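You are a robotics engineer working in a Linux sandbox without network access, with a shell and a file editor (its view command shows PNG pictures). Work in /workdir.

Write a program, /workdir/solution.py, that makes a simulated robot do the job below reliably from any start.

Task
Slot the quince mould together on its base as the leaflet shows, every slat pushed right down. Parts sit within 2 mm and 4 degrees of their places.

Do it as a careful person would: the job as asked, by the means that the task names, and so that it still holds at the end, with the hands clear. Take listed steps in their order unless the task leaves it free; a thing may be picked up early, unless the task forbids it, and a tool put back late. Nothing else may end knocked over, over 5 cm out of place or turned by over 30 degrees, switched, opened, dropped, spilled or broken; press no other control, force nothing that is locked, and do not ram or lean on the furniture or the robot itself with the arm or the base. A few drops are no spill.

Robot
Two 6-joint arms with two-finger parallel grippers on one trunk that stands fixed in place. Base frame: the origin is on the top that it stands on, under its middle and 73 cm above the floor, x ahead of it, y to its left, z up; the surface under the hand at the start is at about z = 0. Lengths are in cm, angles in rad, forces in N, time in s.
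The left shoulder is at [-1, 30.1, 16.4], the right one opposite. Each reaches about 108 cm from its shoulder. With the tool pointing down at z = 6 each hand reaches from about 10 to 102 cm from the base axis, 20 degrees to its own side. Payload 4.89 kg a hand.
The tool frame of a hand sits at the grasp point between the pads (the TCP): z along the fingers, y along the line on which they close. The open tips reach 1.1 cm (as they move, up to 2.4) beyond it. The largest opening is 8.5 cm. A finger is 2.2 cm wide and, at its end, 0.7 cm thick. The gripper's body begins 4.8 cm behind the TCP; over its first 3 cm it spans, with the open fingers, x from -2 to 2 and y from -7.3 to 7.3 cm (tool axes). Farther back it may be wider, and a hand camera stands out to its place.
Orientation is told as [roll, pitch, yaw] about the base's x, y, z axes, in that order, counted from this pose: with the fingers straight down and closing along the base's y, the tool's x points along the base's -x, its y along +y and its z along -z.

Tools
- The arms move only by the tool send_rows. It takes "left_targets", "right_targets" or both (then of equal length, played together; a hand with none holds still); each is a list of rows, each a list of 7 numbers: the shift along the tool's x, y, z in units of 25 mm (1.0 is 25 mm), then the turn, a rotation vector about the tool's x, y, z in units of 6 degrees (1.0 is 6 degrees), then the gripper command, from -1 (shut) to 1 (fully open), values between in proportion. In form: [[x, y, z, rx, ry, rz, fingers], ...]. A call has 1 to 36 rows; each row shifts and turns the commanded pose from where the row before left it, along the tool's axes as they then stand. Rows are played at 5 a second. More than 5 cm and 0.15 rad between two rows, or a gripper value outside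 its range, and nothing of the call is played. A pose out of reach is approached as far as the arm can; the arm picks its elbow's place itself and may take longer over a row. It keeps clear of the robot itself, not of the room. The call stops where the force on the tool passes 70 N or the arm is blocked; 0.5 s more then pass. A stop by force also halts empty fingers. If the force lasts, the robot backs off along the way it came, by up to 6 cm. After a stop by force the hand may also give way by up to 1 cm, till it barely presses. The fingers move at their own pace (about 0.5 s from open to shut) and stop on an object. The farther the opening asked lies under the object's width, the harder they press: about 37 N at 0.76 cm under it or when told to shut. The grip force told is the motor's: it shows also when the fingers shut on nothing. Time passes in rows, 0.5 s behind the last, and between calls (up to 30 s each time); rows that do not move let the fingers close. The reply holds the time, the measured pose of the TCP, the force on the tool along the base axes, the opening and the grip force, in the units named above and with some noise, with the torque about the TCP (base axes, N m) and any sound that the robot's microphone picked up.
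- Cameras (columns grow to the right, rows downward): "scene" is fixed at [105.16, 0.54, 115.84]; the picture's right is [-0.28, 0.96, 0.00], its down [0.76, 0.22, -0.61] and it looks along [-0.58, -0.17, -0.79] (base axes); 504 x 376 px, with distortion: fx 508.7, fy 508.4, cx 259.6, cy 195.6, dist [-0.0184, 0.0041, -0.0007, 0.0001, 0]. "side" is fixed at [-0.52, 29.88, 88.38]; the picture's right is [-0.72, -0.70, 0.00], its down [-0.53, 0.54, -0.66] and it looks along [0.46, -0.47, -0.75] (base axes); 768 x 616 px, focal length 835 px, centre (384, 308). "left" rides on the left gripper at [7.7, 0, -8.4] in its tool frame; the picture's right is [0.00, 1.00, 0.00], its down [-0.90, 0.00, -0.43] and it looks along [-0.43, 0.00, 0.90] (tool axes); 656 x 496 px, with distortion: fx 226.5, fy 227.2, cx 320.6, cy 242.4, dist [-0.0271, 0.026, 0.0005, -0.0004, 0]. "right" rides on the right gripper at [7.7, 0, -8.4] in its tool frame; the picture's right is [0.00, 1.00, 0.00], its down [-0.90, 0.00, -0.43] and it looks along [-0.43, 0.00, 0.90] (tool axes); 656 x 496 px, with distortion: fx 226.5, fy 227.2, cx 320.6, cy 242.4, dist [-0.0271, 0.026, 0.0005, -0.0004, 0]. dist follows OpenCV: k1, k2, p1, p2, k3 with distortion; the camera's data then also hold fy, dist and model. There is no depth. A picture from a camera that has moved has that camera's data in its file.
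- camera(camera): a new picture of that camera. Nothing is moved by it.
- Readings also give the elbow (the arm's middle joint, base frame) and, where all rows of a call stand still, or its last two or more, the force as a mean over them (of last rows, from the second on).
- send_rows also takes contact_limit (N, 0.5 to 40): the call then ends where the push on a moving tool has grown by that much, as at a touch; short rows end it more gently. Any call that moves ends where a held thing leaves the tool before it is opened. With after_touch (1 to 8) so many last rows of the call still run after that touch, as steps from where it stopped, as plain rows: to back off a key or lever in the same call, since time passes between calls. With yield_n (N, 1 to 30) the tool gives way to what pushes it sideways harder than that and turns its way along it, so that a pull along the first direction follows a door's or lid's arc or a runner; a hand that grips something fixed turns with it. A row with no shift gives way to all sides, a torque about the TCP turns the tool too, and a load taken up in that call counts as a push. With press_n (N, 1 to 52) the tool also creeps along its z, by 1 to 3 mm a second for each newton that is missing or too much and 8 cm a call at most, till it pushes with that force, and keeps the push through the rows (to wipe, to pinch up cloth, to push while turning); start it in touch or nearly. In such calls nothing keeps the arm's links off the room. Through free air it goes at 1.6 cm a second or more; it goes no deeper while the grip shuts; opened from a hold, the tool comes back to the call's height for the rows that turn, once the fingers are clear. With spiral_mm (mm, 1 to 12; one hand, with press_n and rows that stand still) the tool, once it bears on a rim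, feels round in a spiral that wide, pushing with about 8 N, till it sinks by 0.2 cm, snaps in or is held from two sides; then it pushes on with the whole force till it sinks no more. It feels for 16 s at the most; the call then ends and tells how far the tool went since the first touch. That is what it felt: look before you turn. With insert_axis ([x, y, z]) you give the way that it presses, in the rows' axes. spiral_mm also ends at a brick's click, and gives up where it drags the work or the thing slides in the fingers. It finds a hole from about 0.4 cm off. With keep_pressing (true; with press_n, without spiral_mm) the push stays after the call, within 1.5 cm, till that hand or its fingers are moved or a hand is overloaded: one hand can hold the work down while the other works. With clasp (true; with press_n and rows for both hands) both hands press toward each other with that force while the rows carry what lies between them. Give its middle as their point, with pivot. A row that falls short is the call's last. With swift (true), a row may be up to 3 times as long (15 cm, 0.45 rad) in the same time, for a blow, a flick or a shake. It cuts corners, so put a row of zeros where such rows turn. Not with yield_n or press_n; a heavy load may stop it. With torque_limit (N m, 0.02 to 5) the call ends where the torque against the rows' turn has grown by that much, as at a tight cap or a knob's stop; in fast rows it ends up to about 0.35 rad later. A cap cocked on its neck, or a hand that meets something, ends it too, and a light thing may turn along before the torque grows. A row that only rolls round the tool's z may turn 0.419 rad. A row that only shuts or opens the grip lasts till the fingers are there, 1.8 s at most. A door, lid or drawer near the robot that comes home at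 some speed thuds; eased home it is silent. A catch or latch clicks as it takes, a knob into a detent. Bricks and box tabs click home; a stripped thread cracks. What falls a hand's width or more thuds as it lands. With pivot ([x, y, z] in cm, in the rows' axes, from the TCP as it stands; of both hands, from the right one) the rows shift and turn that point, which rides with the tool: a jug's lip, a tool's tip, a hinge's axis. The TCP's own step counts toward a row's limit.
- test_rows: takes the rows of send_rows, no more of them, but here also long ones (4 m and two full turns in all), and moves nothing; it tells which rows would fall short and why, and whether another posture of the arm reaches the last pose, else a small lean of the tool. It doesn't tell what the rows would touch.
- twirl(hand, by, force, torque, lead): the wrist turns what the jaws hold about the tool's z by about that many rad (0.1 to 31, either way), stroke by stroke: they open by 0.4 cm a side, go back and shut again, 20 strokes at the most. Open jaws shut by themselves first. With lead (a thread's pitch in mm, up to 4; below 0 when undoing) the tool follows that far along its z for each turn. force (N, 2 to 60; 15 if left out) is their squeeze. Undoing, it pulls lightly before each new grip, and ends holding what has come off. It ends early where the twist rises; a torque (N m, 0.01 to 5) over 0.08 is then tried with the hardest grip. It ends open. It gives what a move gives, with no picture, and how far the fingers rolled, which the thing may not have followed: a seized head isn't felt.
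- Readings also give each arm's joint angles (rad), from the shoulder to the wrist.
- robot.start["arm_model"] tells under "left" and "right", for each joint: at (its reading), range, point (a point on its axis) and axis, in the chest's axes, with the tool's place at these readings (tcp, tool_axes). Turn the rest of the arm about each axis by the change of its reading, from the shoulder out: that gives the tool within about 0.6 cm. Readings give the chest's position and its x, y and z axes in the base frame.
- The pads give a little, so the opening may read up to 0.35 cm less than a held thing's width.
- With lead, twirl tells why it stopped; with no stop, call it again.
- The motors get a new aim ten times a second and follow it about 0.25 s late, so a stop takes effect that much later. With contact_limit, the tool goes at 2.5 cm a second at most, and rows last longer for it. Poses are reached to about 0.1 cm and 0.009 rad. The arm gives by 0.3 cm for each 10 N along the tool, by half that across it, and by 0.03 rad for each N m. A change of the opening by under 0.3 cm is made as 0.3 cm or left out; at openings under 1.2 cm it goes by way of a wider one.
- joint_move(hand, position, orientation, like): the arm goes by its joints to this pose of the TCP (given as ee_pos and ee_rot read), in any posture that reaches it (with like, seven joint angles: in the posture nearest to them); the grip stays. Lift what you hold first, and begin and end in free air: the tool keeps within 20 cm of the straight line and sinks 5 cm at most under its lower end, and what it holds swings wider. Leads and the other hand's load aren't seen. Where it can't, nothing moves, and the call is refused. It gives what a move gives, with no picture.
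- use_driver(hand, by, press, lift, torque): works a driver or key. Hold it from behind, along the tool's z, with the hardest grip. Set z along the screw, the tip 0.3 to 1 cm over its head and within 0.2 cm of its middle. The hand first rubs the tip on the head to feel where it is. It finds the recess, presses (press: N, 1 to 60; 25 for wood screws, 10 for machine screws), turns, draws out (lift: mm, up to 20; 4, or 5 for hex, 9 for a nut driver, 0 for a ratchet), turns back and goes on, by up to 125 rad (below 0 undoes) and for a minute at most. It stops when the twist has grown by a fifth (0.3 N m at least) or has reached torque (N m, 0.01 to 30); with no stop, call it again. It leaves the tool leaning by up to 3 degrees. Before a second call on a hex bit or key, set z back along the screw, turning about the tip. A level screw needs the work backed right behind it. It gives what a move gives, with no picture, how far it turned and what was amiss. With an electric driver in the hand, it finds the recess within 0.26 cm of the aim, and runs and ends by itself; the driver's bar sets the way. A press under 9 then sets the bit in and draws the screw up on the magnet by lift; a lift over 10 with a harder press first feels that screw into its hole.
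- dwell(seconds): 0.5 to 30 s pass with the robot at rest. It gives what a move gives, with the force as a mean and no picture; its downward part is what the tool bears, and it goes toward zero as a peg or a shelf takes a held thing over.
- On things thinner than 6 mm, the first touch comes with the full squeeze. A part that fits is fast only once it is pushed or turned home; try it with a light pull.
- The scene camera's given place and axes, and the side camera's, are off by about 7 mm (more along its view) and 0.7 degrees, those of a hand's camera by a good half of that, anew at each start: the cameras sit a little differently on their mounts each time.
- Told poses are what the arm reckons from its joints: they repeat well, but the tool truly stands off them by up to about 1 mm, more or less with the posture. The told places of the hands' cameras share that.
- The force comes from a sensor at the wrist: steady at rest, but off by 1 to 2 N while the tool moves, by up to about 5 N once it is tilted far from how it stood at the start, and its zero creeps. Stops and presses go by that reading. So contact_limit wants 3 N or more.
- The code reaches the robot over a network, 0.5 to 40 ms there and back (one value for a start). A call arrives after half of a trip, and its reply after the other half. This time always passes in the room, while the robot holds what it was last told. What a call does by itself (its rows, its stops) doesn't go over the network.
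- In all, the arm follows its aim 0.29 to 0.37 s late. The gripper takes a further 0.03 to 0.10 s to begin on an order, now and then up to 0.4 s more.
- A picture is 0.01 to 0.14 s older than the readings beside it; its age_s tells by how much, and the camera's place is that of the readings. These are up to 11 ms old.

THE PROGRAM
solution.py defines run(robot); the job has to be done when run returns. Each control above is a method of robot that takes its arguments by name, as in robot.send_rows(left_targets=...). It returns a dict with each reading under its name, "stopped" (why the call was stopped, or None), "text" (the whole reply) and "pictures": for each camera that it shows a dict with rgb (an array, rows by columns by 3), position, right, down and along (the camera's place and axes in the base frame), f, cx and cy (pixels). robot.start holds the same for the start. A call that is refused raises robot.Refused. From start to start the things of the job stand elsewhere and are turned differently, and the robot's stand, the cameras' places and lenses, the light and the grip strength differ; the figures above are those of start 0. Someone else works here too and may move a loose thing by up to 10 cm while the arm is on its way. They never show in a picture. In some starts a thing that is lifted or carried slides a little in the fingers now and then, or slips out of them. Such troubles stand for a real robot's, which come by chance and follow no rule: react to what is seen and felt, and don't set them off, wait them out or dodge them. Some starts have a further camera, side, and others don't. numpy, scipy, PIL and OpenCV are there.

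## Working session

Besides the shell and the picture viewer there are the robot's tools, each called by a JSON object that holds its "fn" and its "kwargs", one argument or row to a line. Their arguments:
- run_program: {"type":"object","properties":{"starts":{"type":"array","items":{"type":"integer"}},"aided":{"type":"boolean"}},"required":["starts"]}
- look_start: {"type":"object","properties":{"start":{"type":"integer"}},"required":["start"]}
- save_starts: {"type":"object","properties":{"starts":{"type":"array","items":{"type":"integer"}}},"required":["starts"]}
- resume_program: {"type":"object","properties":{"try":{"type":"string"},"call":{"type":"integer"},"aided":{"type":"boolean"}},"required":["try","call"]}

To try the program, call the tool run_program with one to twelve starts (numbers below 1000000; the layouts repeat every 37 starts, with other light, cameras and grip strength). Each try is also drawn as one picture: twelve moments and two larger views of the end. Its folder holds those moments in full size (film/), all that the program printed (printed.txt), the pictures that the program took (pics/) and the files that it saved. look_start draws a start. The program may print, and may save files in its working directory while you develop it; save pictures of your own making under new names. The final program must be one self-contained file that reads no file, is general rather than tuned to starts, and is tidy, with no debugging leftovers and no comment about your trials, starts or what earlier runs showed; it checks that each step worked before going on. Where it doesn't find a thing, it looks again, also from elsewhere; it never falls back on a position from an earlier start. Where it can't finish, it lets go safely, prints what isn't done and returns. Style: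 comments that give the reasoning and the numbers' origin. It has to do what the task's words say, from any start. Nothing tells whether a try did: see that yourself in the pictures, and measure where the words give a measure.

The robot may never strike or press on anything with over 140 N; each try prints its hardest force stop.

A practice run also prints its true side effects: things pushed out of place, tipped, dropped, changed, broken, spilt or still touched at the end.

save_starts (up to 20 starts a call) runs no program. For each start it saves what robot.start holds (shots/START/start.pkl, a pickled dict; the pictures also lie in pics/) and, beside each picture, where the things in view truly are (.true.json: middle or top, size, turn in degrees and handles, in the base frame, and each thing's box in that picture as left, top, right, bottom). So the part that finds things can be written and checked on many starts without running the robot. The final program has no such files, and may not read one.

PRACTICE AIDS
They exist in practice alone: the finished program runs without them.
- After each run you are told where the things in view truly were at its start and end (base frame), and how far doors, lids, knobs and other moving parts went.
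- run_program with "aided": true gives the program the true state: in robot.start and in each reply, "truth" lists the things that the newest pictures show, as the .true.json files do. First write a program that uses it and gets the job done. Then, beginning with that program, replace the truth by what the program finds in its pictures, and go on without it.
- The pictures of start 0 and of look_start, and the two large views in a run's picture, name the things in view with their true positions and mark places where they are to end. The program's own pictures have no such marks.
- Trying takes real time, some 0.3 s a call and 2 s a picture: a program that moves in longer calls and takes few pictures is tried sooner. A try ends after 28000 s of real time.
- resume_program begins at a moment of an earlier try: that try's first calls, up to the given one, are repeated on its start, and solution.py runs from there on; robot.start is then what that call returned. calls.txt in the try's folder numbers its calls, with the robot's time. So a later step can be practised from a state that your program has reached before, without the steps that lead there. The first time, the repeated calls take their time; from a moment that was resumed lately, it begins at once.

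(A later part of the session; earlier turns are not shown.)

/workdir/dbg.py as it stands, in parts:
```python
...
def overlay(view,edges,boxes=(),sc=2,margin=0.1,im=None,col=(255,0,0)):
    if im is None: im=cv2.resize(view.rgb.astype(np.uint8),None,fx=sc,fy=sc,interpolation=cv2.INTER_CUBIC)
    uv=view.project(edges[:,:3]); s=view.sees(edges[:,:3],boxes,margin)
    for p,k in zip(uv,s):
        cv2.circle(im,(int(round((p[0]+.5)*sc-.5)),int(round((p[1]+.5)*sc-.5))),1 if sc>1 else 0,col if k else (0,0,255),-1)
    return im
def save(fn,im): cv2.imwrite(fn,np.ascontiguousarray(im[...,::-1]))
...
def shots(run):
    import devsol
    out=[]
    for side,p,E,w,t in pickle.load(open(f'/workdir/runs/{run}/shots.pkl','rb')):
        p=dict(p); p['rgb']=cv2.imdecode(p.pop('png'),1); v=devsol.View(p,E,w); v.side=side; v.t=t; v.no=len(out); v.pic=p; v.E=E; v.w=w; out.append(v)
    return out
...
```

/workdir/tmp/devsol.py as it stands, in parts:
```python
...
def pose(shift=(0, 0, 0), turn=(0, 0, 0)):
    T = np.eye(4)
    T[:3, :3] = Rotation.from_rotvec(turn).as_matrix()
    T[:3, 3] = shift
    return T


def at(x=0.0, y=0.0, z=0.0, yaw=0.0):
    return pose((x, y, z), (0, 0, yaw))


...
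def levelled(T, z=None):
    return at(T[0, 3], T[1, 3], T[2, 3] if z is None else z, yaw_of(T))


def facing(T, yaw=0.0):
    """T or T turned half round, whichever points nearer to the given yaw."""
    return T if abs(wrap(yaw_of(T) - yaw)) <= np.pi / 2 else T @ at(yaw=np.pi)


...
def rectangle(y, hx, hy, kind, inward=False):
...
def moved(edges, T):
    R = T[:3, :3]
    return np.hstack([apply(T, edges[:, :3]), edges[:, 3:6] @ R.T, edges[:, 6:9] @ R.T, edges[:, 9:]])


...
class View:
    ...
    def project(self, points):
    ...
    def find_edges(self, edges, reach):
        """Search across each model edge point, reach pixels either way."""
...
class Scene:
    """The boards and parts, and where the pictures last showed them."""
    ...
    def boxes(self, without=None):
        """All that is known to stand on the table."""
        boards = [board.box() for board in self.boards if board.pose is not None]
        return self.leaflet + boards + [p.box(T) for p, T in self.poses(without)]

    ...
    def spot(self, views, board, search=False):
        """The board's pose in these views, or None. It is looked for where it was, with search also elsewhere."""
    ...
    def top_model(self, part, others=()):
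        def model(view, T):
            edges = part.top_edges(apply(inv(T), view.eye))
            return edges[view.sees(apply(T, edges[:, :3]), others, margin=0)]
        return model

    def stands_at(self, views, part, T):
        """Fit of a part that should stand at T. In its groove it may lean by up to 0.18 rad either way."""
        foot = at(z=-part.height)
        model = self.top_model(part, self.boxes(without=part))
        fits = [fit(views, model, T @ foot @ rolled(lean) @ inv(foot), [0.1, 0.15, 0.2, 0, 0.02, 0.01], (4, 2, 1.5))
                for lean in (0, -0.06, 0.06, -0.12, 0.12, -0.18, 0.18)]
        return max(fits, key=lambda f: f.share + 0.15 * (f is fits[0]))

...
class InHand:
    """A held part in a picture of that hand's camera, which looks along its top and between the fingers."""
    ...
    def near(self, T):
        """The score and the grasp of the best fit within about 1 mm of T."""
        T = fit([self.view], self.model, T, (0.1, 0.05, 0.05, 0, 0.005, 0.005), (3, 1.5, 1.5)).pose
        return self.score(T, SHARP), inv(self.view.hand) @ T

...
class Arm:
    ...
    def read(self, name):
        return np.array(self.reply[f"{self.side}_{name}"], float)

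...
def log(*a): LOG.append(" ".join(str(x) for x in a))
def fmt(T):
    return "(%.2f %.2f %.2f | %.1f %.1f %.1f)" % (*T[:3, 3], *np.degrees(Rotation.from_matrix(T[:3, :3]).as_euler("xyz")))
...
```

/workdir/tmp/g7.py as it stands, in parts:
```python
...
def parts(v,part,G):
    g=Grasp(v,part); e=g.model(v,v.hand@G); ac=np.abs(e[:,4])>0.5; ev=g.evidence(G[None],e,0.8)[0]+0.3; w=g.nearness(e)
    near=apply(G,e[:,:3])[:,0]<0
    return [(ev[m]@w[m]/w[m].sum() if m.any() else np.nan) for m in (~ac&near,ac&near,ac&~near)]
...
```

{"fn": "run_program", "kwargs": {
  "starts": [49,50,51,52,53,54,55,56,57,58,59,60]
}}

```text
start 49: the program ran to its end; ended at 329 s after 222 calls; force stops 0; side effects: none; picture: runs/032_start49/film.png
truly, at the start (base frame, cm): mould base middle [34.9, -8.6, 1.3], turned 53.0 degrees; side rail middle [37.6, 21.2, 3.4], turned 0.0 degrees; middle rail middle [37.6, 16.4, 3.4], turned 0.0 degrees; side rail middle [37.6, 11.6, 3.4], turned 0.0 degrees; end slat middle [38.6, -28.6, 3.1], turned -2.0 degrees; thin slat middle [38.4, -33.4, 3.1], turned -2.0 degrees; thin slat middle [38.2, -38.2, 3.1], turned -2.0 degrees; end slat middle [38.0, -43.0, 3.1], turned -2.0 degrees; mould leaflet middle [60.5, -10.0, 13.3], turned -90.0 degrees; slat holder middle [38.3, -35.8, 0.9], turned -92.0 degrees; rail holder middle [37.6, 16.4, 0.9], turned -90.0 degrees
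truly, at the end (base frame, cm): mould base middle [34.9, -8.6, 1.3], turned 53.0 degrees; side rail middle [30.4, -5.3, 4.5], turned 53.0 degrees; middle rail middle [34.9, -8.7, 4.5], turned 53.0 degrees; side rail middle [39.4, -12.0, 4.5], turned 53.0 degrees; end slat middle [29.3, -16.1, 4.9], turned -37.0 degrees; thin slat middle [33.0, -11.1, 4.9], turned -37.0 degrees; thin slat middle [36.7, -6.2, 4.9], turned -37.0 degrees; end slat middle [40.4, -1.2, 4.9], turned -37.0 degrees; slat holder middle [38.3, -35.7, 0.9], turned -92.0 degrees

start 50: the program ran to its end; ended at 447 s after 291 calls; force stops 0; side effects: none; picture: runs/032_start50/film.png
truly, at the start (base frame, cm): mould base middle [32.8, -7.8, 1.3], turned -88.0 degrees; side rail middle [32.6, 21.2, 3.4], turned 0.0 degrees; middle rail middle [32.6, 16.4, 3.4], turned 0.0 degrees; side rail middle [32.6, 11.6, 3.4], turned 0.0 degrees; end slat middle [33.8, -29.6, 3.1], turned -7.0 degrees; thin slat middle [33.3, -34.4, 3.1], turned -7.0 degrees; thin slat middle [32.7, -39.1, 3.1], turned -7.0 degrees; end slat middle [32.1, -43.9, 3.1], turned -7.0 degrees; mould leaflet middle [55.5, -10.0, 13.3], turned -90.0 degrees; slat holder middle [33.0, -36.8, 0.9], turned -97.0 degrees; rail holder middle [32.6, 16.4, 0.9], turned -90.0 degrees
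truly, at the end (base frame, cm): mould base middle [32.8, -7.7, 1.3], turned -88.0 degrees; side rail middle [38.4, -7.5, 4.5], turned -88.0 degrees; middle rail middle [32.8, -7.7, 4.5], turned -88.0 degrees; side rail middle [27.2, -7.9, 4.5], turned -88.0 degrees; end slat middle [32.4, 1.6, 4.9], turned 2.0 degrees; thin slat middle [32.6, -4.6, 4.9], turned 2.0 degrees; thin slat middle [32.9, -10.8, 4.9], turned 2.0 degrees; end slat middle [33.1, -17.0, 4.9], turned 2.0 degrees; slat holder middle [33.0, -36.7, 0.9], turned -97.0 degrees

start 51: the program ran to its end; ended at 329 s after 217 calls; force stops 0; side effects: none; picture: runs/032_start51/film.png
truly, at the start (base frame, cm): mould base middle [33.2, -6.5, 1.3], turned -87.0 degrees; side rail middle [32.6, 21.2, 3.4], turned 0.0 degrees; middle rail middle [32.6, 16.4, 3.4], turned 0.0 degrees; side rail middle [32.6, 11.6, 3.4], turned 0.0 degrees; end slat middle [33.0, -30.5, 3.1], turned -18.0 degrees; thin slat middle [31.5, -35.1, 3.1], turned -18.0 degrees; thin slat middle [30.0, -39.7, 3.1], turned -18.0 degrees; end slat middle [28.5, -44.2, 3.1], turned -18.0 degrees; mould leaflet middle [56.3, -11.3, 13.3], turned -91.0 degrees; rail holder middle [32.6, 16.4, 0.9], turned -90.0 degrees; slat holder middle [30.8, -37.4, 0.9], turned -108.0 degrees
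truly, at the end (base frame, cm): mould base middle [33.2, -6.4, 1.3], turned -87.0 degrees; side rail middle [38.8, -6.2, 4.5], turned -87.0 degrees; middle rail middle [33.2, -6.4, 4.5], turned -87.0 degrees; side rail middle [27.6, -6.7, 4.5], turned -88.0 degrees; end slat middle [32.8, 2.9, 4.9], turned 3.0 degrees; thin slat middle [33.1, -3.3, 4.9], turned 3.0 degrees; thin slat middle [33.4, -9.5, 4.9], turned 2.0 degrees; end slat middle [33.6, -15.7, 4.9], turned 3.0 degrees; slat holder middle [30.8, -37.3, 0.9], turned -108.0 degrees

start 52: the program ran to its end; ended at 335 s after 227 calls; force stops 0; side effects: none; picture: runs/032_start52/film.png
truly, at the start (base frame, cm): mould base middle [30.1, -10.7, 1.3], turned -63.0 degrees; side rail middle [32.6, 21.2, 3.4], turned 0.0 degrees; middle rail middle [32.6, 16.4, 3.4], turned 0.0 degrees; side rail middle [32.6, 11.6, 3.4], turned 0.0 degrees; end slat middle [34.0, -29.8, 3.1], turned 0.0 degrees; thin slat middle [34.0, -34.6, 3.1], turned 0.0 degrees; thin slat middle [34.0, -39.4, 3.1], turned 0.0 degrees; end slat middle [34.0, -44.2, 3.1], turned 0.0 degrees; mould leaflet middle [55.5, -10.0, 13.3], turned -90.0 degrees; slat holder middle [34.0, -37.0, 0.9], turned -90.0 degrees; rail holder middle [32.6, 16.4, 0.9], turned -90.0 degrees
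truly, at the end (base frame, cm): mould base middle [30.1, -10.7, 1.3], turned -63.0 degrees; side rail middle [35.1, -8.1, 4.5], turned -63.0 degrees; middle rail middle [30.1, -10.6, 4.5], turned -63.0 degrees; side rail middle [25.1, -13.2, 4.5], turned -63.0 degrees; end slat middle [26.0, -2.4, 4.9], turned 27.0 degrees; thin slat middle [28.7, -7.8, 4.9], turned 27.0 degrees; thin slat middle [31.5, -13.4, 4.9], turned 27.0 degrees; end slat middle [34.3, -18.9, 4.9], turned 27.0 degrees; slat holder middle [34.0, -37.1, 0.9], turned -90.0 degrees

start 53: the program ran to its end; ended at 318 s after 218 calls; force stops 0; side effects: none; picture: runs/032_start53/film.png
truly, at the start (base frame, cm): mould base middle [27.3, -10.9, 1.3], turned -81.0 degrees; side rail middle [27.6, 21.2, 3.4], turned 0.0 degrees; middle rail middle [27.6, 16.4, 3.4], turned 0.0 degrees; side rail middle [27.6, 11.6, 3.4], turned 0.0 degrees; end slat middle [30.0, -30.1, 3.1], turned 2.0 degrees; thin slat middle [30.1, -34.9, 3.1], turned 2.0 degrees; thin slat middle [30.3, -39.7, 3.1], turned 2.0 degrees; end slat middle [30.4, -44.5, 3.1], turned 2.0 degrees; mould leaflet middle [50.9, -11.9, 13.3], turned -91.0 degrees; rail holder middle [27.6, 16.4, 0.9], turned -90.0 degrees
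truly, at the end (base frame, cm): mould base middle [27.3, -10.9, 1.3], turned -81.0 degrees; side rail middle [32.9, -9.9, 4.5], turned -81.0 degrees; middle rail middle [27.4, -10.8, 4.5], turned -81.0 degrees; side rail middle [21.8, -11.7, 4.5], turned -81.0 degrees; end slat middle [25.8, -1.7, 4.9], turned 9.0 degrees; thin slat middle [26.9, -7.8, 4.9], turned 9.0 degrees; thin slat middle [27.9, -13.9, 4.9], turned 10.0 degrees; end slat middle [28.9, -20.0, 4.9], turned 9.0 degrees; slat holder middle [30.2, -37.5, 0.9], turned -89.0 degrees

start 54: the program ran to its end; ended at 323 s after 218 calls; force stops 0; side effects: none; picture: runs/032_start54/film.png
truly, at the start (base frame, cm): mould base middle [28.7, -10.4, 1.3], turned -147.0 degrees; side rail middle [32.6, 21.2, 3.4], turned 0.0 degrees; middle rail middle [32.6, 16.4, 3.4], turned 0.0 degrees; side rail middle [32.6, 11.6, 3.4], turned 0.0 degrees; end slat middle [33.9, -28.8, 3.1], turned 0.0 degrees; thin slat middle [33.9, -33.6, 3.1], turned 0.0 degrees; thin slat middle [33.9, -38.4, 3.1], turned 0.0 degrees; end slat middle [33.9, -43.2, 3.1], turned 0.0 degrees; mould leaflet middle [56.0, -11.8, 13.3], turned -90.0 degrees; slat holder middle [33.9, -36.0, 0.9], turned -90.0 degrees; rail holder middle [32.6, 16.4, 0.9], turned -90.0 degrees
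truly, at the end (base frame, cm): mould base middle [28.7, -10.4, 1.3], turned -147.0 degrees; side rail middle [25.6, -5.7, 4.5], turned 33.0 degrees; middle rail middle [28.7, -10.4, 4.5], turned 33.0 degrees; side rail middle [31.7, -15.2, 4.5], turned 33.0 degrees; end slat middle [20.9, -15.4, 4.9], turned -57.0 degrees; thin slat middle [26.0, -12.1, 4.9], turned -57.0 degrees; thin slat middle [31.2, -8.8, 4.9], turned -57.0 degrees; end slat middle [36.5, -5.4, 4.9], turned -57.0 degrees; slat holder middle [33.9, -35.9, 0.9], turned -90.0 degrees

start 55: the program ran to its end; ended at 535 s after 339 calls; force stops 0; side effects: none; picture: runs/032_start55/film.png
truly, at the start (base frame, cm): mould base middle [27.8, -12.0, 1.3], turned -95.0 degrees; side rail middle [27.6, 21.2, 3.4], turned 0.0 degrees; middle rail middle [27.6, 16.4, 3.4], turned 0.0 degrees; side rail middle [27.6, 11.6, 3.4], turned 0.0 degrees; end slat middle [29.0, -29.8, 3.1], turned 0.0 degrees; thin slat middle [29.0, -34.6, 3.1], turned 0.0 degrees; thin slat middle [29.0, -39.4, 3.1], turned 0.0 degrees; end slat middle [29.0, -44.2, 3.1], turned 0.0 degrees; mould leaflet middle [50.5, -10.0, 13.3], turned -90.0 degrees; rail holder middle [27.6, 16.4, 0.9], turned -90.0 degrees
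truly, at the end (base frame, cm): mould base middle [27.8, -12.0, 1.3], turned -95.0 degrees; side rail middle [22.2, -11.6, 4.5], turned 85.0 degrees; middle rail middle [27.8, -12.1, 4.5], turned 85.0 degrees; side rail middle [33.4, -12.6, 4.5], turned 85.0 degrees; end slat middle [27.0, -21.4, 4.9], turned -5.0 degrees; thin slat middle [27.6, -15.2, 4.9], turned -5.0 degrees; thin slat middle [28.1, -9.0, 4.9], turned -5.0 degrees; end slat middle [28.7, -2.8, 4.9], turned -5.0 degrees; slat holder middle [29.0, -37.0, 0.9], turned -90.0 degrees

start 56: the program ran to its end; ended at 439 s after 296 calls; force stops 0; side effects: none; picture: runs/032_start56/film.png
truly, at the start (base frame, cm): mould base middle [33.9, -9.1, 1.3], turned -95.0 degrees; side rail middle [37.6, 21.2, 3.4], turned 0.0 degrees; middle rail middle [37.6, 16.4, 3.4], turned 0.0 degrees; side rail middle [37.6, 11.6, 3.4], turned 0.0 degrees; end slat middle [40.1, -28.6, 3.1], turned -12.0 degrees; thin slat middle [39.1, -33.3, 3.1], turned -12.0 degrees; thin slat middle [38.0, -38.0, 3.1], turned -12.0 degrees; end slat middle [37.0, -42.7, 3.1], turned -12.0 degrees; mould leaflet middle [61.2, -19.5, 13.3], turned -91.0 degrees; slat holder middle [38.5, -35.6, 0.9], turned -102.0 degrees; rail holder middle [37.6, 16.4, 0.9], turned -90.0 degrees
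truly, at the end (base frame, cm): mould base middle [33.9, -9.1, 1.3], turned -95.0 degrees; side rail middle [28.4, -8.7, 4.5], turned 85.0 degrees; middle rail middle [33.9, -9.2, 4.5], turned 85.0 degrees; side rail middle [39.5, -9.6, 4.5], turned 85.0 degrees; end slat middle [33.1, -18.4, 4.9], turned -5.0 degrees; thin slat middle [33.6, -12.2, 4.9], turned -5.0 degrees; thin slat middle [34.2, -6.1, 4.9], turned -5.0 degrees; end slat middle [34.8, 0.1, 4.9], turned -5.0 degrees; slat holder middle [38.6, -35.6, 0.9], turned -102.0 degrees; mould leaflet middle [61.2, -19.5, 13.3], turned -91.0 degrees

start 57: the program ran to its end; ended at 335 s after 217 calls; force stops 0; side effects: none; picture: runs/032_start57/film.png
truly, at the start (base frame, cm): mould base middle [32.7, -9.7, 1.3], turned -76.0 degrees; side rail middle [30.8, 20.9, 3.4], turned 8.0 degrees; middle rail middle [31.4, 16.2, 3.4], turned 8.0 degrees; side rail middle [32.1, 11.4, 3.4], turned 8.0 degrees; end slat middle [32.9, -30.0, 3.1], turned 0.0 degrees; thin slat middle [32.9, -34.8, 3.1], turned 0.0 degrees; thin slat middle [32.9, -39.6, 3.1], turned 0.0 degrees; end slat middle [32.9, -44.4, 3.1], turned 0.0 degrees; mould leaflet middle [56.3, -5.3, 13.3], turned -89.0 degrees; rail holder middle [31.4, 16.2, 0.9], turned -82.0 degrees
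truly, at the end (base frame, cm): mould base middle [32.7, -9.7, 1.3], turned -76.0 degrees; side rail middle [38.1, -8.3, 4.5], turned -76.0 degrees; middle rail middle [32.6, -9.6, 4.5], turned -76.0 degrees; side rail middle [27.2, -11.0, 4.5], turned -76.0 degrees; end slat middle [30.5, -0.5, 4.9], turned 14.0 degrees; thin slat middle [31.9, -6.6, 4.9], turned 14.0 degrees; thin slat middle [33.4, -12.6, 4.9], turned 14.0 degrees; end slat middle [34.9, -18.7, 4.9], turned 14.0 degrees; slat holder middle [32.9, -37.2, 0.9], turned -90.0 degrees
truly, parts that move: pink pastry box right side turns from 90 (shut) to 0 (open) degrees: 0 at the start, 0 to 0 on the way, 0 at the end; pink pastry box front wall turns from 90 (shut) to 0 (open) degrees: -0 at the start, -0 to -0 on the way, -0 at the end; pink pastry box wall top turns from 90 (shut) to 0 (open) degrees: -0 at the start, -0 to -0 on the way, -0 at the end; pink pastry box left front ear turns from 90 (shut) to 0 (open) degrees: -0 at the start, -0 to -0 on the way, -0 at the end; pink pastry box inner wall turns from 90 (shut) to 0 (open) degrees: 0 at the start, 0 to 0 on the way, 0 at the end

start 58: the program ran to its end; ended at 324 s after 217 calls; force stops 0; side effects: none; picture: runs/032_start58/film.png
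truly, at the start (base frame, cm): mould base middle [33.3, -7.3, 1.3], turned -99.0 degrees; side rail middle [32.6, 21.2, 3.4], turned 0.0 degrees; middle rail middle [32.6, 16.4, 3.4], turned 0.0 degrees; side rail middle [32.6, 11.6, 3.4], turned 0.0 degrees; end slat middle [32.5, -28.1, 3.1], turned -3.0 degrees; thin slat middle [32.3, -32.9, 3.1], turned -3.0 degrees; thin slat middle [32.0, -37.7, 3.1], turned -3.0 degrees; end slat middle [31.8, -42.5, 3.1], turned -3.0 degrees; mould leaflet middle [55.5, -10.0, 13.3], turned -90.0 degrees; slat holder middle [32.2, -35.3, 0.9], turned -93.0 degrees; rail holder middle [32.6, 16.4, 0.9], turned -90.0 degrees
truly, at the end (base frame, cm): mould base middle [33.2, -7.4, 1.3], turned -99.0 degrees; side rail middle [27.7, -6.6, 4.5], turned 81.0 degrees; middle rail middle [33.3, -7.4, 4.5], turned 82.0 degrees; side rail middle [38.8, -8.2, 4.5], turned 82.0 degrees; end slat middle [31.9, -16.7, 4.9], turned -9.0 degrees; thin slat middle [32.8, -10.5, 4.9], turned -8.0 degrees; thin slat middle [33.7, -4.4, 4.9], turned -8.0 degrees; end slat middle [34.6, 1.8, 4.9], turned -8.0 degrees; slat holder middle [32.2, -35.3, 0.9], turned -93.0 degrees

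start 59: the program ran to its end; ended at 353 s after 242 calls; force stops 0; side effects: none; picture: runs/032_start59/film.png
truly, at the start (base frame, cm): mould base middle [27.9, -12.3, 1.3], turned -91.0 degrees; side rail middle [27.6, 21.2, 3.4], turned 0.0 degrees; middle rail middle [27.6, 16.4, 3.4], turned 0.0 degrees; side rail middle [27.6, 11.6, 3.4], turned 0.0 degrees; end slat middle [29.0, -29.8, 3.1], turned 0.0 degrees; thin slat middle [29.0, -34.6, 3.1], turned 0.0 degrees; thin slat middle [29.0, -39.4, 3.1], turned 0.0 degrees; end slat middle [29.0, -44.2, 3.1], turned 0.0 degrees; mould leaflet middle [50.5, -10.0, 13.3], turned -90.0 degrees; rail holder middle [27.6, 16.4, 0.9], turned -90.0 degrees; slat holder middle [29.0, -37.0, 0.9], turned -90.0 degrees
truly, at the end (base frame, cm): mould base middle [27.9, -12.3, 1.3], turned -91.0 degrees; side rail middle [33.5, -12.5, 4.5], turned 89.0 degrees; middle rail middle [27.9, -12.4, 4.5], turned 89.0 degrees; side rail middle [22.3, -12.3, 4.5], turned 89.0 degrees; end slat middle [28.1, -3.1, 4.9], turned -1.0 degrees; thin slat middle [28.0, -9.3, 4.9], turned -1.0 degrees; thin slat middle [27.9, -15.5, 4.9], turned -1.0 degrees; end slat middle [27.7, -21.7, 4.9], turned -1.0 degrees; slat holder middle [29.0, -37.1, 0.9], turned -90.0 degrees

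start 60: the program ran to its end; ended at 324 s after 215 calls; force stops 0; side effects: none; picture: runs/032_start60/film.png
truly, at the start (base frame, cm): mould base middle [31.6, -8.8, 1.3], turned -86.0 degrees; side rail middle [32.6, 21.2, 3.4], turned 0.0 degrees; middle rail middle [32.6, 16.4, 3.4], turned 0.0 degrees; side rail middle [32.6, 11.6, 3.4], turned 0.0 degrees; end slat middle [33.0, -29.4, 3.1], turned 5.0 degrees; thin slat middle [33.4, -34.1, 3.1], turned 5.0 degrees; thin slat middle [33.9, -38.9, 3.1], turned 5.0 degrees; end slat middle [34.3, -43.7, 3.1], turned 5.0 degrees; mould leaflet middle [56.2, -11.7, 13.3], turned -91.0 degrees; slat holder middle [33.6, -36.5, 0.9], turned -85.0 degrees; rail holder middle [32.6, 16.4, 0.9], turned -90.0 degrees
truly, at the end (base frame, cm): mould base middle [31.6, -8.8, 1.3], turned -86.0 degrees; side rail middle [37.2, -8.3, 4.5], turned -86.0 degrees; middle rail middle [31.6, -8.8, 4.5], turned -86.0 degrees; side rail middle [26.0, -9.2, 4.5], turned -86.0 degrees; end slat middle [30.9, 0.6, 4.9], turned 4.0 degrees; thin slat middle [31.4, -5.7, 4.9], turned 5.0 degrees; thin slat middle [31.9, -11.9, 4.9], turned 4.0 degrees; end slat middle [32.4, -18.1, 4.9], turned 4.0 degrees; slat holder middle [33.6, -36.5, 0.9], turned -85.0 degrees
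```

```bash
cd /workdir && cat res.py && python3 res.py 032 | cut -c1-200 | head -90; cat runs/032_start*/printed.txt | head
```

```text
"""python3 res.py RUN [grep]: the story of each try of a run"""
import sys,glob,re,ast
pat=sys.argv[2] if len(sys.argv)>2 else 'DELIB|SETBACK|FOUND|PICK|DRAG|MEET|STOP|missed|pressing|dragged|both'
for d in sorted(glob.glob(f'/workdir/runs/{sys.argv[1]}*'),key=lambda d:int(d.split('start')[-1])):
    try: L=open(d+'/log.txt').read().split('\n')
    except Exception: print(d,'no log'); continue
    print('==',d.split('/')[-1],open(d+'/printed.txt').read().strip()[-300:])
    for l in L:
        if re.search(pat,l) and not l.startswith('T '): print('  ',l[:170])
== 032_start49 
== 032_start50 
   SETBACK Setback('the second end slat is not in its slot')
   FOUND second end slat [62, 63, 64, 65, 66, 67] (32.10 -44.02 2.96 | 0.3 0.1 172.5) 0.1
   PICK right roll 0 (2.40 0.00 -0.46 | 0.0 0.0 0.0) at (34.48 -44.33 4.75 | -0.3 -0.1 -7.5) 2.8 -0.2
== 032_start51 
== 032_start52 
== 032_start53 
== 032_start54 
== 032_start55 
   STOP 108.9 stopped in row 4 (left hand): the held thing left the tool; the commanded pose is now the measured one
   SETBACK Setback('the first side rail slipped out of the fingers')
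   FOUND first side rail [25, 26, 27, 28, 29, 30] (27.35 11.53 3.38 | 0.6 -0.0 -0.1) 0.083
   PICK left roll 0 (0.00 0.00 -0.66 | 0.0 0.0 0.0) at (27.35 11.51 5.32 | 0.6 -0.0 -0.1) 2.8 -0.06
   STOP 358.3 stopped in row 4 (right hand): the held thing left the tool; the commanded pose is now the measured one
   SETBACK Setback('the first end slat slipped out of the fingers')
   FOUND first end slat [70, 71, 72, 73, 74, 75] (29.21 -29.74 2.99 | 0.3 0.1 179.5) 0.115
   PICK right roll 0 (2.40 0.00 -0.46 | 0.0 0.0 0.0) at (31.61 -29.75 4.79 | -0.3 -0.1 -0.5) 2.8 -0.15
== 032_start56 
   STOP 291.6 stopped in row 4 (right hand): the held thing left the tool; the commanded pose is now the measured one
   SETBACK Setback('the second end slat slipped out of the fingers')
   FOUND second end slat [64, 65, 66, 67, 68, 69] (37.50 -42.72 3.52 | 0.5 3.8 167.5) 0.087
   PICK right roll 0 (2.40 0.00 -0.46 | 0.0 0.0 0.0) at (39.73 -43.20 5.47 | -0.5 -3.8 -12.5) 2.8 -0.18
== 032_start57 
== 032_start58 
== 032_start59 
== 032_start60 
```

```bash
cd /workdir && grep -h " part " runs/032_start*/log.txt | awk '{print $(NF-1)}' | sort -n | head -8 | tr '\n' ' '; grep -n -B6 -A3 "SETBACK" runs/032_start50/log.txt | cut -c1-200; python3 res.py 032 "FEEL|felt" | cut -c1-200 | head -40; cat dbg.py | head -70
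```

```text
0.16 0.57 0.61 0.64 0.65 0.65 0.67 0.67 135-  down 0.09
136- spot 59 base (32.87 -7.86 2.62 | 0.0 0.0 -88.1) 1.0 166
137-  pushed 12 0.21 [-0.1 -0.1  0.8]
138-  pushed 30 0.21 [ 0.3 -0.7  0.7]
139- spot 60 slat holder (33.02 -36.85 1.67 | -0.2 0.0 -7.5) 0.89 581
140- part 61 (0.00 0.03 0.02 | -0.0 0.6 -0.0) 0.16 82
141:SETBACK Setback('the second end slat is not in its slot')
142-leaflet 46.54925324159447 -29.738824888180048 -2.3172944286977804
143- spot 62 base (32.94 -7.88 2.42 | 0.2 0.1 -88.1) 0.81 388
144- spot 62 base (32.94 -7.89 2.42 | 0.2 0.1 -88.1) 0.81 387
== 032_start49 
   FEEL first thin slat 36 was (-2.50 0.00 0.40 | -0.1 -0.2 -0.0) level (-2.50 0.00 0.50 | -0.4 0.1 -0.0) [0.  0.1 1.2]
     felt (-2.39 0.00 0.49 | -0.4 0.2 -0.1) 0.5 [(np.float64(-2.39), np.float64(0.5)), (np.float64(-2.99), np.float64(0.38)), (np.float64(-3.11), np.float64(0.34)), (np.floa
== 032_start50 
   FEEL middle rail 16 was (-0.03 0.07 0.69 | 0.2 -0.3 -0.2) level (-0.03 0.07 0.39 | 0.1 -0.0 -0.2) [-0.6  0.   0.8]
     felt (-0.06 0.06 0.39 | 0.1 -0.2 -0.2) 0.68 [(np.float64(-0.06), np.float64(0.68)), (np.float64(0.11), np.float64(0.45)), (np.float64(-0.85), np.float64(0.4)), (np.floa
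   FEEL first side rail 25 was (0.00 0.03 0.56 | -0.1 0.1 0.0) level (0.00 0.03 0.12 | -0.1 -0.1 0.0) [-1.3 -0.3  0.7]
     felt (-0.04 0.03 0.15 | -0.1 -0.2 -0.1) 0.65 [(np.float64(-0.04), np.float64(0.65)), (np.float64(-0.56), np.float64(0.43)), (np.float64(0.13), np.float64(0.44)), (np.fl
   FEEL second thin slat 48 was (-2.45 0.02 0.46 | 0.0 -0.3 0.2) level (-2.44 0.02 0.37 | -0.2 -0.8 0.2) [ 0.3 -0.8 -0.3]
     felt (-2.43 0.04 0.31 | -0.2 -0.6 0.0) 0.6 [(np.float64(-2.43), np.float64(0.6)), (np.float64(-2.68), np.float64(0.41)), (np.float64(-2.58), np.float64(0.38)), (np.floa
   FEEL second end slat 76 was (-2.40 -0.00 0.45 | -0.0 -0.0 0.3) level (-2.40 -0.00 0.15 | -0.1 -0.6 0.3) [-0.2 -0.1  1.8]
     felt (-2.42 0.04 0.19 | -0.1 -0.6 -0.0) 0.67 [(np.float64(-2.42), np.float64(0.67)), (np.float64(0.45), np.float64(0.33)), (np.float64(-2.29), np.float64(0.48)), (np.fl
== 032_start51 
== 032_start52 
   FEEL second side rail 29 was (-0.07 0.02 0.66 | -0.0 -0.2 -0.0) level (-0.07 0.02 0.18 | 0.0 -0.1 -0.0) [-0.2  0.4  0.8]
     felt (-0.13 -0.01 0.22 | 0.0 -0.3 -0.1) 0.79 [(np.float64(-0.13), np.float64(0.79)), (np.float64(0.04), np.float64(0.52)), (np.float64(0.57), np.float64(0.48)), (np.flo
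== 032_start53 
== 032_start54 
== 032_start55 
   FEEL first side rail 39 was (-0.02 -0.01 0.77 | -0.0 0.1 -0.0) level (-0.02 -0.01 0.73 | -0.0 0.0 -0.0) [ 0.  -0.2  1.4]
     felt (-0.02 -0.01 0.77 | -0.0 0.0 -0.0) 0.74 [(np.float64(-0.02), np.float64(0.74)), (np.float64(-0.66), np.float64(0.48)), (np.float64(-0.3), np.float64(0.45)), (np.fl
   FEEL first thin slat 54 was (-2.37 0.01 0.38 | -0.1 -0.1 -0.2) level (-2.37 0.01 0.57 | 0.1 0.1 -0.2) [0.4 0.2 0.2]
     felt (-2.58 0.01 0.55 | 0.1 0.1 -0.4) 0.47 [(np.float64(-2.36), np.float64(0.38)), (np.float64(-2.58), np.float64(0.47)), (np.float64(-2.71), np.float64(0.41)), (np.flo
   FEEL first end slat 84 was (-2.33 -0.01 0.48 | 0.0 -0.2 -0.1) level (-2.33 -0.01 0.40 | 0.0 -0.5 -0.1) [-0.1 -0.3  0.8]
     felt (-2.55 -0.00 0.44 | 0.0 -0.6 -0.2) 0.62 [(np.float64(-2.44), np.float64(0.62)), (np.float64(-2.55), np.float64(0.62)), (np.float64(-2.96), np.float64(0.45)), (np.f
== 032_start56 
   FEEL first end slat 56 was (-2.38 0.01 0.45 | -0.2 0.2 -0.2) level (-2.38 0.01 0.42 | -0.3 -0.0 -0.2) [0.3 0.4 0.7]
     felt (-2.41 0.02 0.42 | -0.3 0.2 -0.0) 0.77 [(np.float64(-2.41), np.float64(0.76)), (np.float64(-2.59), np.float64(0.59)), (np.float64(-2.41), np.float64(0.77)), (np.fl
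   FEEL second end slat 78 was (-2.28 0.00 0.44 | 0.0 -0.1 -0.1) level (-2.28 0.00 0.39 | 0.1 -0.3 -0.1) [ 0.4 -0.3  0.2]
     felt (-2.32 0.02 0.38 | 0.1 -0.2 0.0) 0.82 [(np.float64(-2.32), np.float64(0.82)), (np.float64(-2.47), np.float64(0.57)), (np.float64(-2.64), np.float64(0.4)), (np.floa
== 032_start57 
== 032_start58 
== 032_start59 
   FEEL second side rail 35 was (-0.18 -0.04 0.72 | 0.0 -0.1 0.2) level (-0.17 -0.04 -0.91 | -0.1 -0.2 0.2) [0.2 0.6 0.1]
     felt (-0.09 -0.03 -0.91 | -0.1 -0.2 -0.3) 0.57 [(np.float64(-0.09), np.float64(0.57)), (np.float64(-0.75), np.float64(0.32)), (np.float64(0.09), np.float64(0.37)), (np.
   FEEL second thin slat 52 was (-2.50 -0.03 0.37 | 0.2 -0.0 -0.7) level (-2.50 -0.02 -0.52 | 0.4 0.3 -0.7) [ 0.  -0.4  1.5]
     felt (-2.43 -0.03 -0.56 | 0.4 0.4 -0.4) 0.63 [(np.float64(-2.43), np.float64(0.63)), (np.float64(-2.63), np.float64(0.46)), (np.float64(-2.83), np.float64(0.32)), (np.f
== 032_start60 
import sys, pickle, numpy as np, cv2
sys.path.insert(0,'/workdir/src')
np.set_printoptions(precision=3,suppress=True,linewidth=200)
def overlay(view,edges,boxes=(),sc=2,margin=0.1,im=None,col=(255,0,0)):
    if im is None: im=cv2.resize(view.rgb.astype(np.uint8),None,fx=sc,fy=sc,interpolation=cv2.INTER_CUBIC)
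    uv=view.project(edges[:,:3]); s=view.sees(edges[:,:3],boxes,margin)
    for p,k in zip(uv,s):
        cv2.circle(im,(int(round((p[0]+.5)*sc-.5)),int(round((p[1]+.5)*sc-.5))),1 if sc>1 else 0,col if k else (0,0,255),-1)
    return im
def save(fn,im): cv2.imwrite(fn,np.ascontiguousarray(im[...,::-1]))
sys.path.insert(0,'/workdir/tmp')
def shots(run):
    import devsol
    out=[]
    for side,p,E,w,t in pickle.load(open(f'/workdir/runs/{run}/shots.pkl','rb')):
        p=dict(p); p['rgb']=cv2.imdecode(p.pop('png'),1); v=devsol.View(p,E,w); v.side=side; v.t=t; v.no=len(out); v.pic=p; v.E=E; v.w=w; out.append(v)
    return out
def sheet(fn,ims,cols=2,sc=1):
    ims=[np.asarray(i).astype(np.uint8) for i in ims]
    while len(ims)%cols: ims.append(ims[0]*0)
    M=np.vstack([np.hstack(ims[k:k+cols]) for k in range(0,len(ims),cols)])
    save(fn,cv2.resize(M,None,fx=sc,fy=sc,interpolation=cv2.INTER_AREA if sc<1 else cv2.INTER_CUBIC))
if __name__=='__main__':
    ims=[]
    for a in sys.argv[3:]:
        r,k=a.split(':'); S=shots(r); ims+=[S[int(i)].rgb for i in k.split(',')]
    sheet('/workdir/tmp/a.png',ims,int(sys.argv[1]),float(sys.argv[2]))
```

```bash
cd /workdir && python3 dbg.py 2 1.4 032_start50:60,61 && grep -h "pushed" runs/032_start*/log.txt | awk '{print $2,$3}' | sort | uniq -c | sort -k2,2n -k3,3n | tr '\n' ';'; grep -n "pushed\|down" runs/032_start50/log.txt
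```

```text
      4 12 0.02;      3 12 0.03;      2 12 0.04;      1 12 0.05;      1 12 0.06;      2 12 0.07;      1 12 0.08;      4 12 0.09;      6 12 0.1;      3 12 0.11;      7 12 0.12;      2 12 0.13;      5 12 0.14;      3 12 0.15;      1 12 0.16;      1 12 0.17;      2 12 0.21;      1 30 0.2;      1 30 0.21;42:  down -0.0
71:  down 0.01
87:  down 0.04
99:  down -0.0
101:  pushed 12 0.21 [-0.6 -1.   2.6]
102:  pushed 30 0.2 [ 0.3 -0.3  0.9]
120:  down -0.06
122:  pushed 12 0.17 [ 0.  -0.7  1.3]
135:  down 0.09
137:  pushed 12 0.21 [-0.1 -0.1  0.8]
138:  pushed 30 0.21 [ 0.3 -0.7  0.7]
171:  down 0.01
173:  pushed 12 0.16 [ 0.  -0.1  0.9]
```

View /workdir/tmp/a.png

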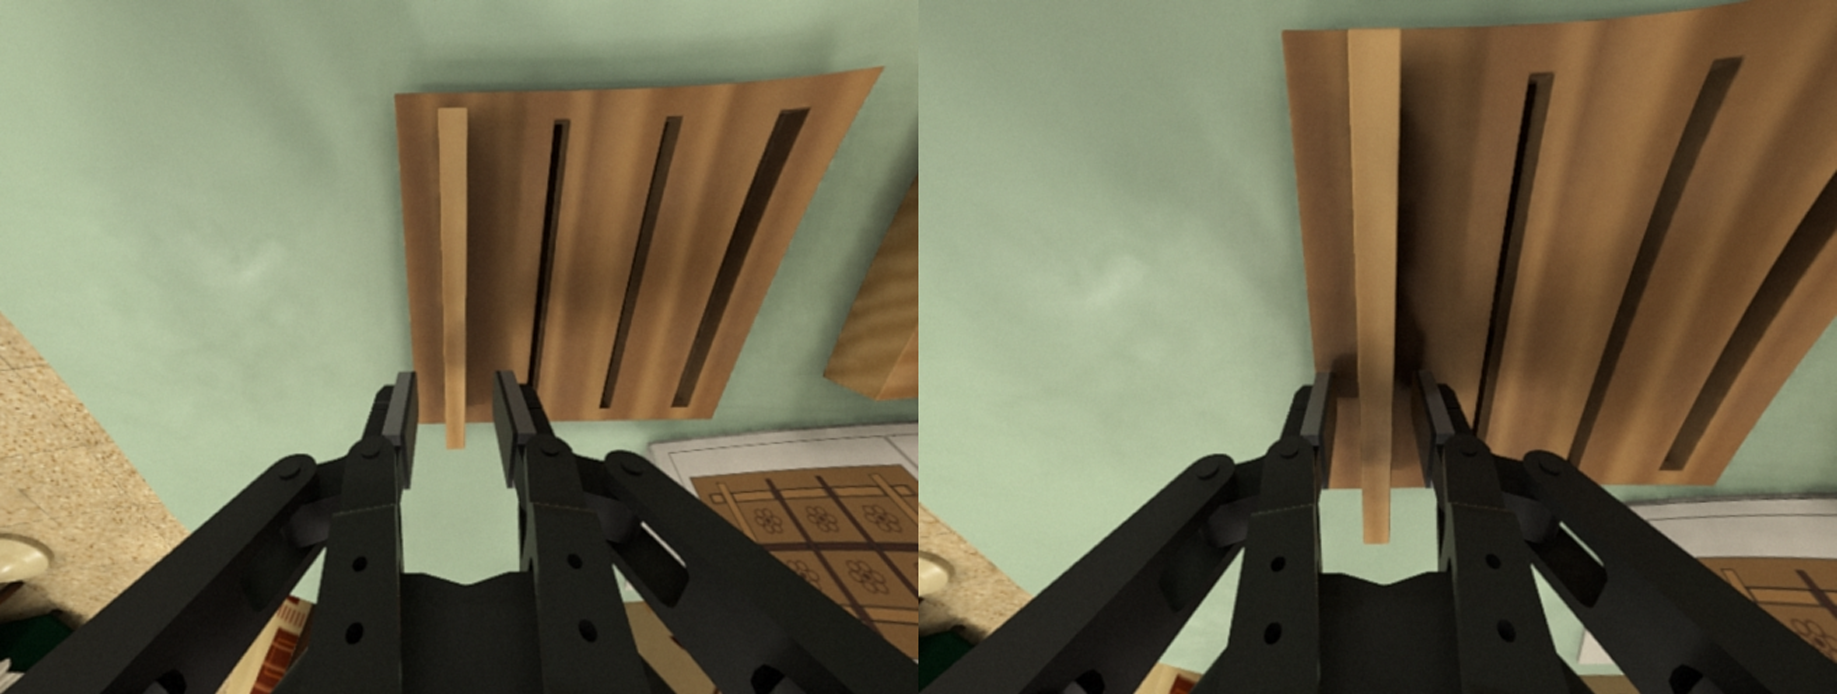

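```bash
cd /workdir && cat > tmp/s1.py <<'E'
import sys; sys.path.insert(0,'/workdir'); sys.path.insert(0,'/workdir/tmp')
from dbg import *; import devsol as D
S=shots('032_start50'); v=S[61]
sc=D.Scene(); h=sc.boards[2]; h.pose=D.at(33.02,-36.85,1.8,np.radians(-7.5))
for p in sc.slats[:3]: p.where='base'
part=sc.slats[3]; T=D.facing(h.pose@part.slot)
m=sc.top_model(part,sc.boxes(without=part))
for name,Q in (('start',T),('fit',sc.stands_at([v],part,T).pose)):
    e=m(v,Q); w=D.moved(e,Q); tgt,ac,found=v.find_edges(w,4)
    r=np.sum((v.project(w[:,:3])-tgt)*ac,1)
    c=np.abs(e[:,3])<0.7
    print(name,D.fmt(D.inv(T)@Q)); print(e[c,:3].T); print(r[c],found[c]); print('long',np.mean(found[~c]&(np.abs(r[~c])<0.8)))
print(sc.stands_at([v],part,T)[1:])
E
python3 tmp/s1.py
```

```text
start (0.00 0.00 0.00 | 0.0 0.0 0.0)
[[-7.5   -7.5   -7.5   -7.5   -7.5   -7.5   -7.5   -7.5  ]
 [-0.37  -0.264 -0.159 -0.053  0.053  0.159  0.264  0.37 ]
 [ 0.     0.     0.     0.     0.     0.     0.     0.   ]]
[ 2.   -0.25  0.25  2.25  4.    3.    3.25  2.5 ] [False False False False False False False False]
long 0.5208333333333334
fit (0.00 0.03 0.02 | -0.0 0.6 -0.0)
[[-7.5   -7.5   -7.5   -7.5   -7.5   -7.5   -7.5   -7.5  ]
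 [-0.37  -0.264 -0.159 -0.053  0.053  0.159  0.264  0.37 ]
 [ 0.     0.     0.     0.     0.     0.     0.     0.   ]]
[-0.25  0.25 -1.75  2.25  1.75  1.5   1.25  0.5 ] [False False False False False False False False]
long 0.8541666666666666
(np.float64(0.1576923076923077), 82)
```

```bash
cd /workdir && cat >> tmp/s1.py <<'E'
e=D.moved(m(v,T),T); im=overlay(v,e,sc=4)
e2=D.moved(D.rectangle(0,*h.half,0),h.pose); im=overlay(v,e2,sc=4,im=im,col=(255,255,0))
save('/workdir/tmp/a.png',im[:600,900:2624]); print(v.dist,v.focal,v.centre)
E
python3 tmp/s1.py | tail -1
```

```text
[-0.027  0.026  0.001 -0.     0.   ] [226.5 227.2] [320.6 242.4]
```

View /workdir/tmp/a.png

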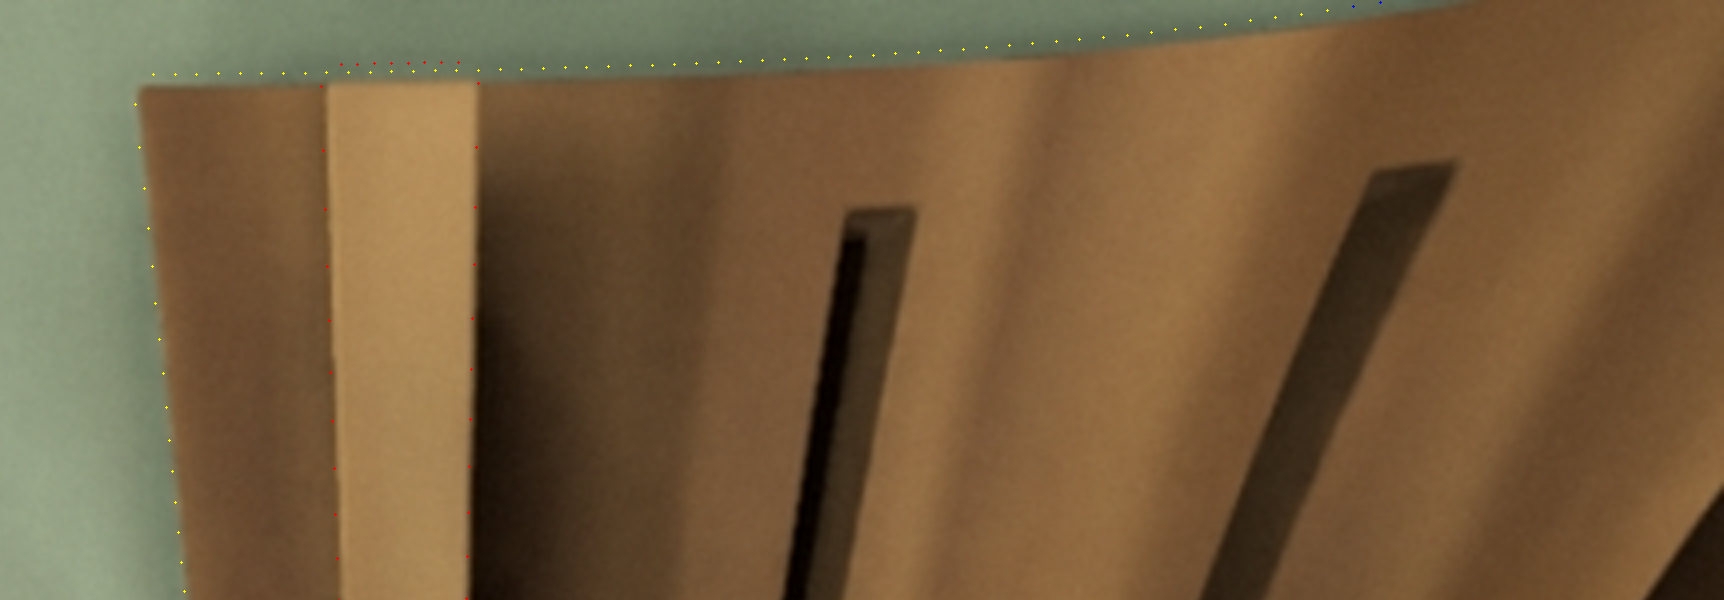

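```bash
cd /workdir && cat > tmp/s2.py <<'E'
import sys,re,glob; sys.path.insert(0,'/workdir'); sys.path.insert(0,'/workdir/tmp')
from dbg import *; import devsol as D
rows=[]
for d in sorted(glob.glob('/workdir/runs/032_*')+glob.glob('/workdir/runs/025_*')):
    run=d.split('/')[-1]; S=shots(run); L=[l for l in open(d+'/log.txt').read().split('\n') if not l.startswith('T ')]
    sc=D.Scene(); k=0
    for i,l in enumerate(L):
        m=re.match(r' spot (\d+) (rail|slat) holder \((\S+) (\S+) (\S+) \| \S+ \S+ (\S+)\)',l)
        if m: last=m
        if l.startswith(' part ') and k<7:
            part=sc.parts[k]; h=part.holder; n=int(l.split()[1]); v=S[n]
            h.pose=D.at(float(last[3]),float(last[4]),1.8,np.radians(float(last[6])))
            out=[]
            for mode in range(3):
                P=h.pose
                if mode==1:
                    seen=sc.spot([v],h); P=h.pose
                if mode==2 and seen is not None: P=D.levelled(seen)
                T=D.facing(P@part.slot); f=sc.stands_at([v],part,T)
                g=D.at(y=-(D.inv(v.hand)@T)[1,3])@D.inv(v.hand)@T
                if L[i+1].startswith(' grasp'):
                    w=S[n+1]; s,G=D.InHand(w,part).near(w.hand@g); out+=[f.share,s,G[0,3]-g[0,3],G[2,3]-g[2,3],G[0,3],G[2,3]]
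                else: out+=[f.share]+[np.nan]*5
            rows.append(out+[seen is None, np.nan if seen is None else seen[2,3]-1.8,k]); part.where='base'; k+=1
R=np.array(rows,float); print(len(R),'spot fails',R[:,18].sum(),'dz',np.nanpercentile(R[:,19],[0,10,50,90,100]))
for mode in range(3):
    A=R[:,6*mode:6*mode+6]
    print(mode,'share',np.nanpercentile(A[:,0],[0,2,10,50]),'score',np.nanpercentile(A[:,1],[0,2,10,50]),'dx',np.nanstd(A[:,2]).round(3),'dz',np.nanstd(A[:,3]).round(3), 'x sd slats',np.nanstd(A[R[:,20]>2,4]).round(3),'z sd',np.nanstd(A[R[:,20]>2,5]).round(3),'rails',np.nanstd(A[R[:,20]<3,4]).round(3),np.nanstd(A[R[:,20]<3,5]).round(3))
E
python3 tmp/s2.py
```

```text
126 spot fails 0.0 dz [-0.118 -0.034 -0.     0.026  0.05 ]
0 share [0.158 0.624 0.672 0.82 ] score [0.59  0.617 0.664 0.761] dx 0.02 dz 0.023 x sd slats 0.049 z sd 0.052 rails 0.041 0.051
1 share [0.562 0.607 0.678 0.82 ] score [0.557 0.621 0.668 0.761] dx 0.011 dz 0.023 x sd slats 0.049 z sd 0.052 rails 0.041 0.051
2 share [0.562 0.595 0.679 0.822] score [0.557 0.62  0.668 0.76 ] dx 0.01 dz 0.021 x sd slats 0.048 z sd 0.051 rails 0.04 0.051
```

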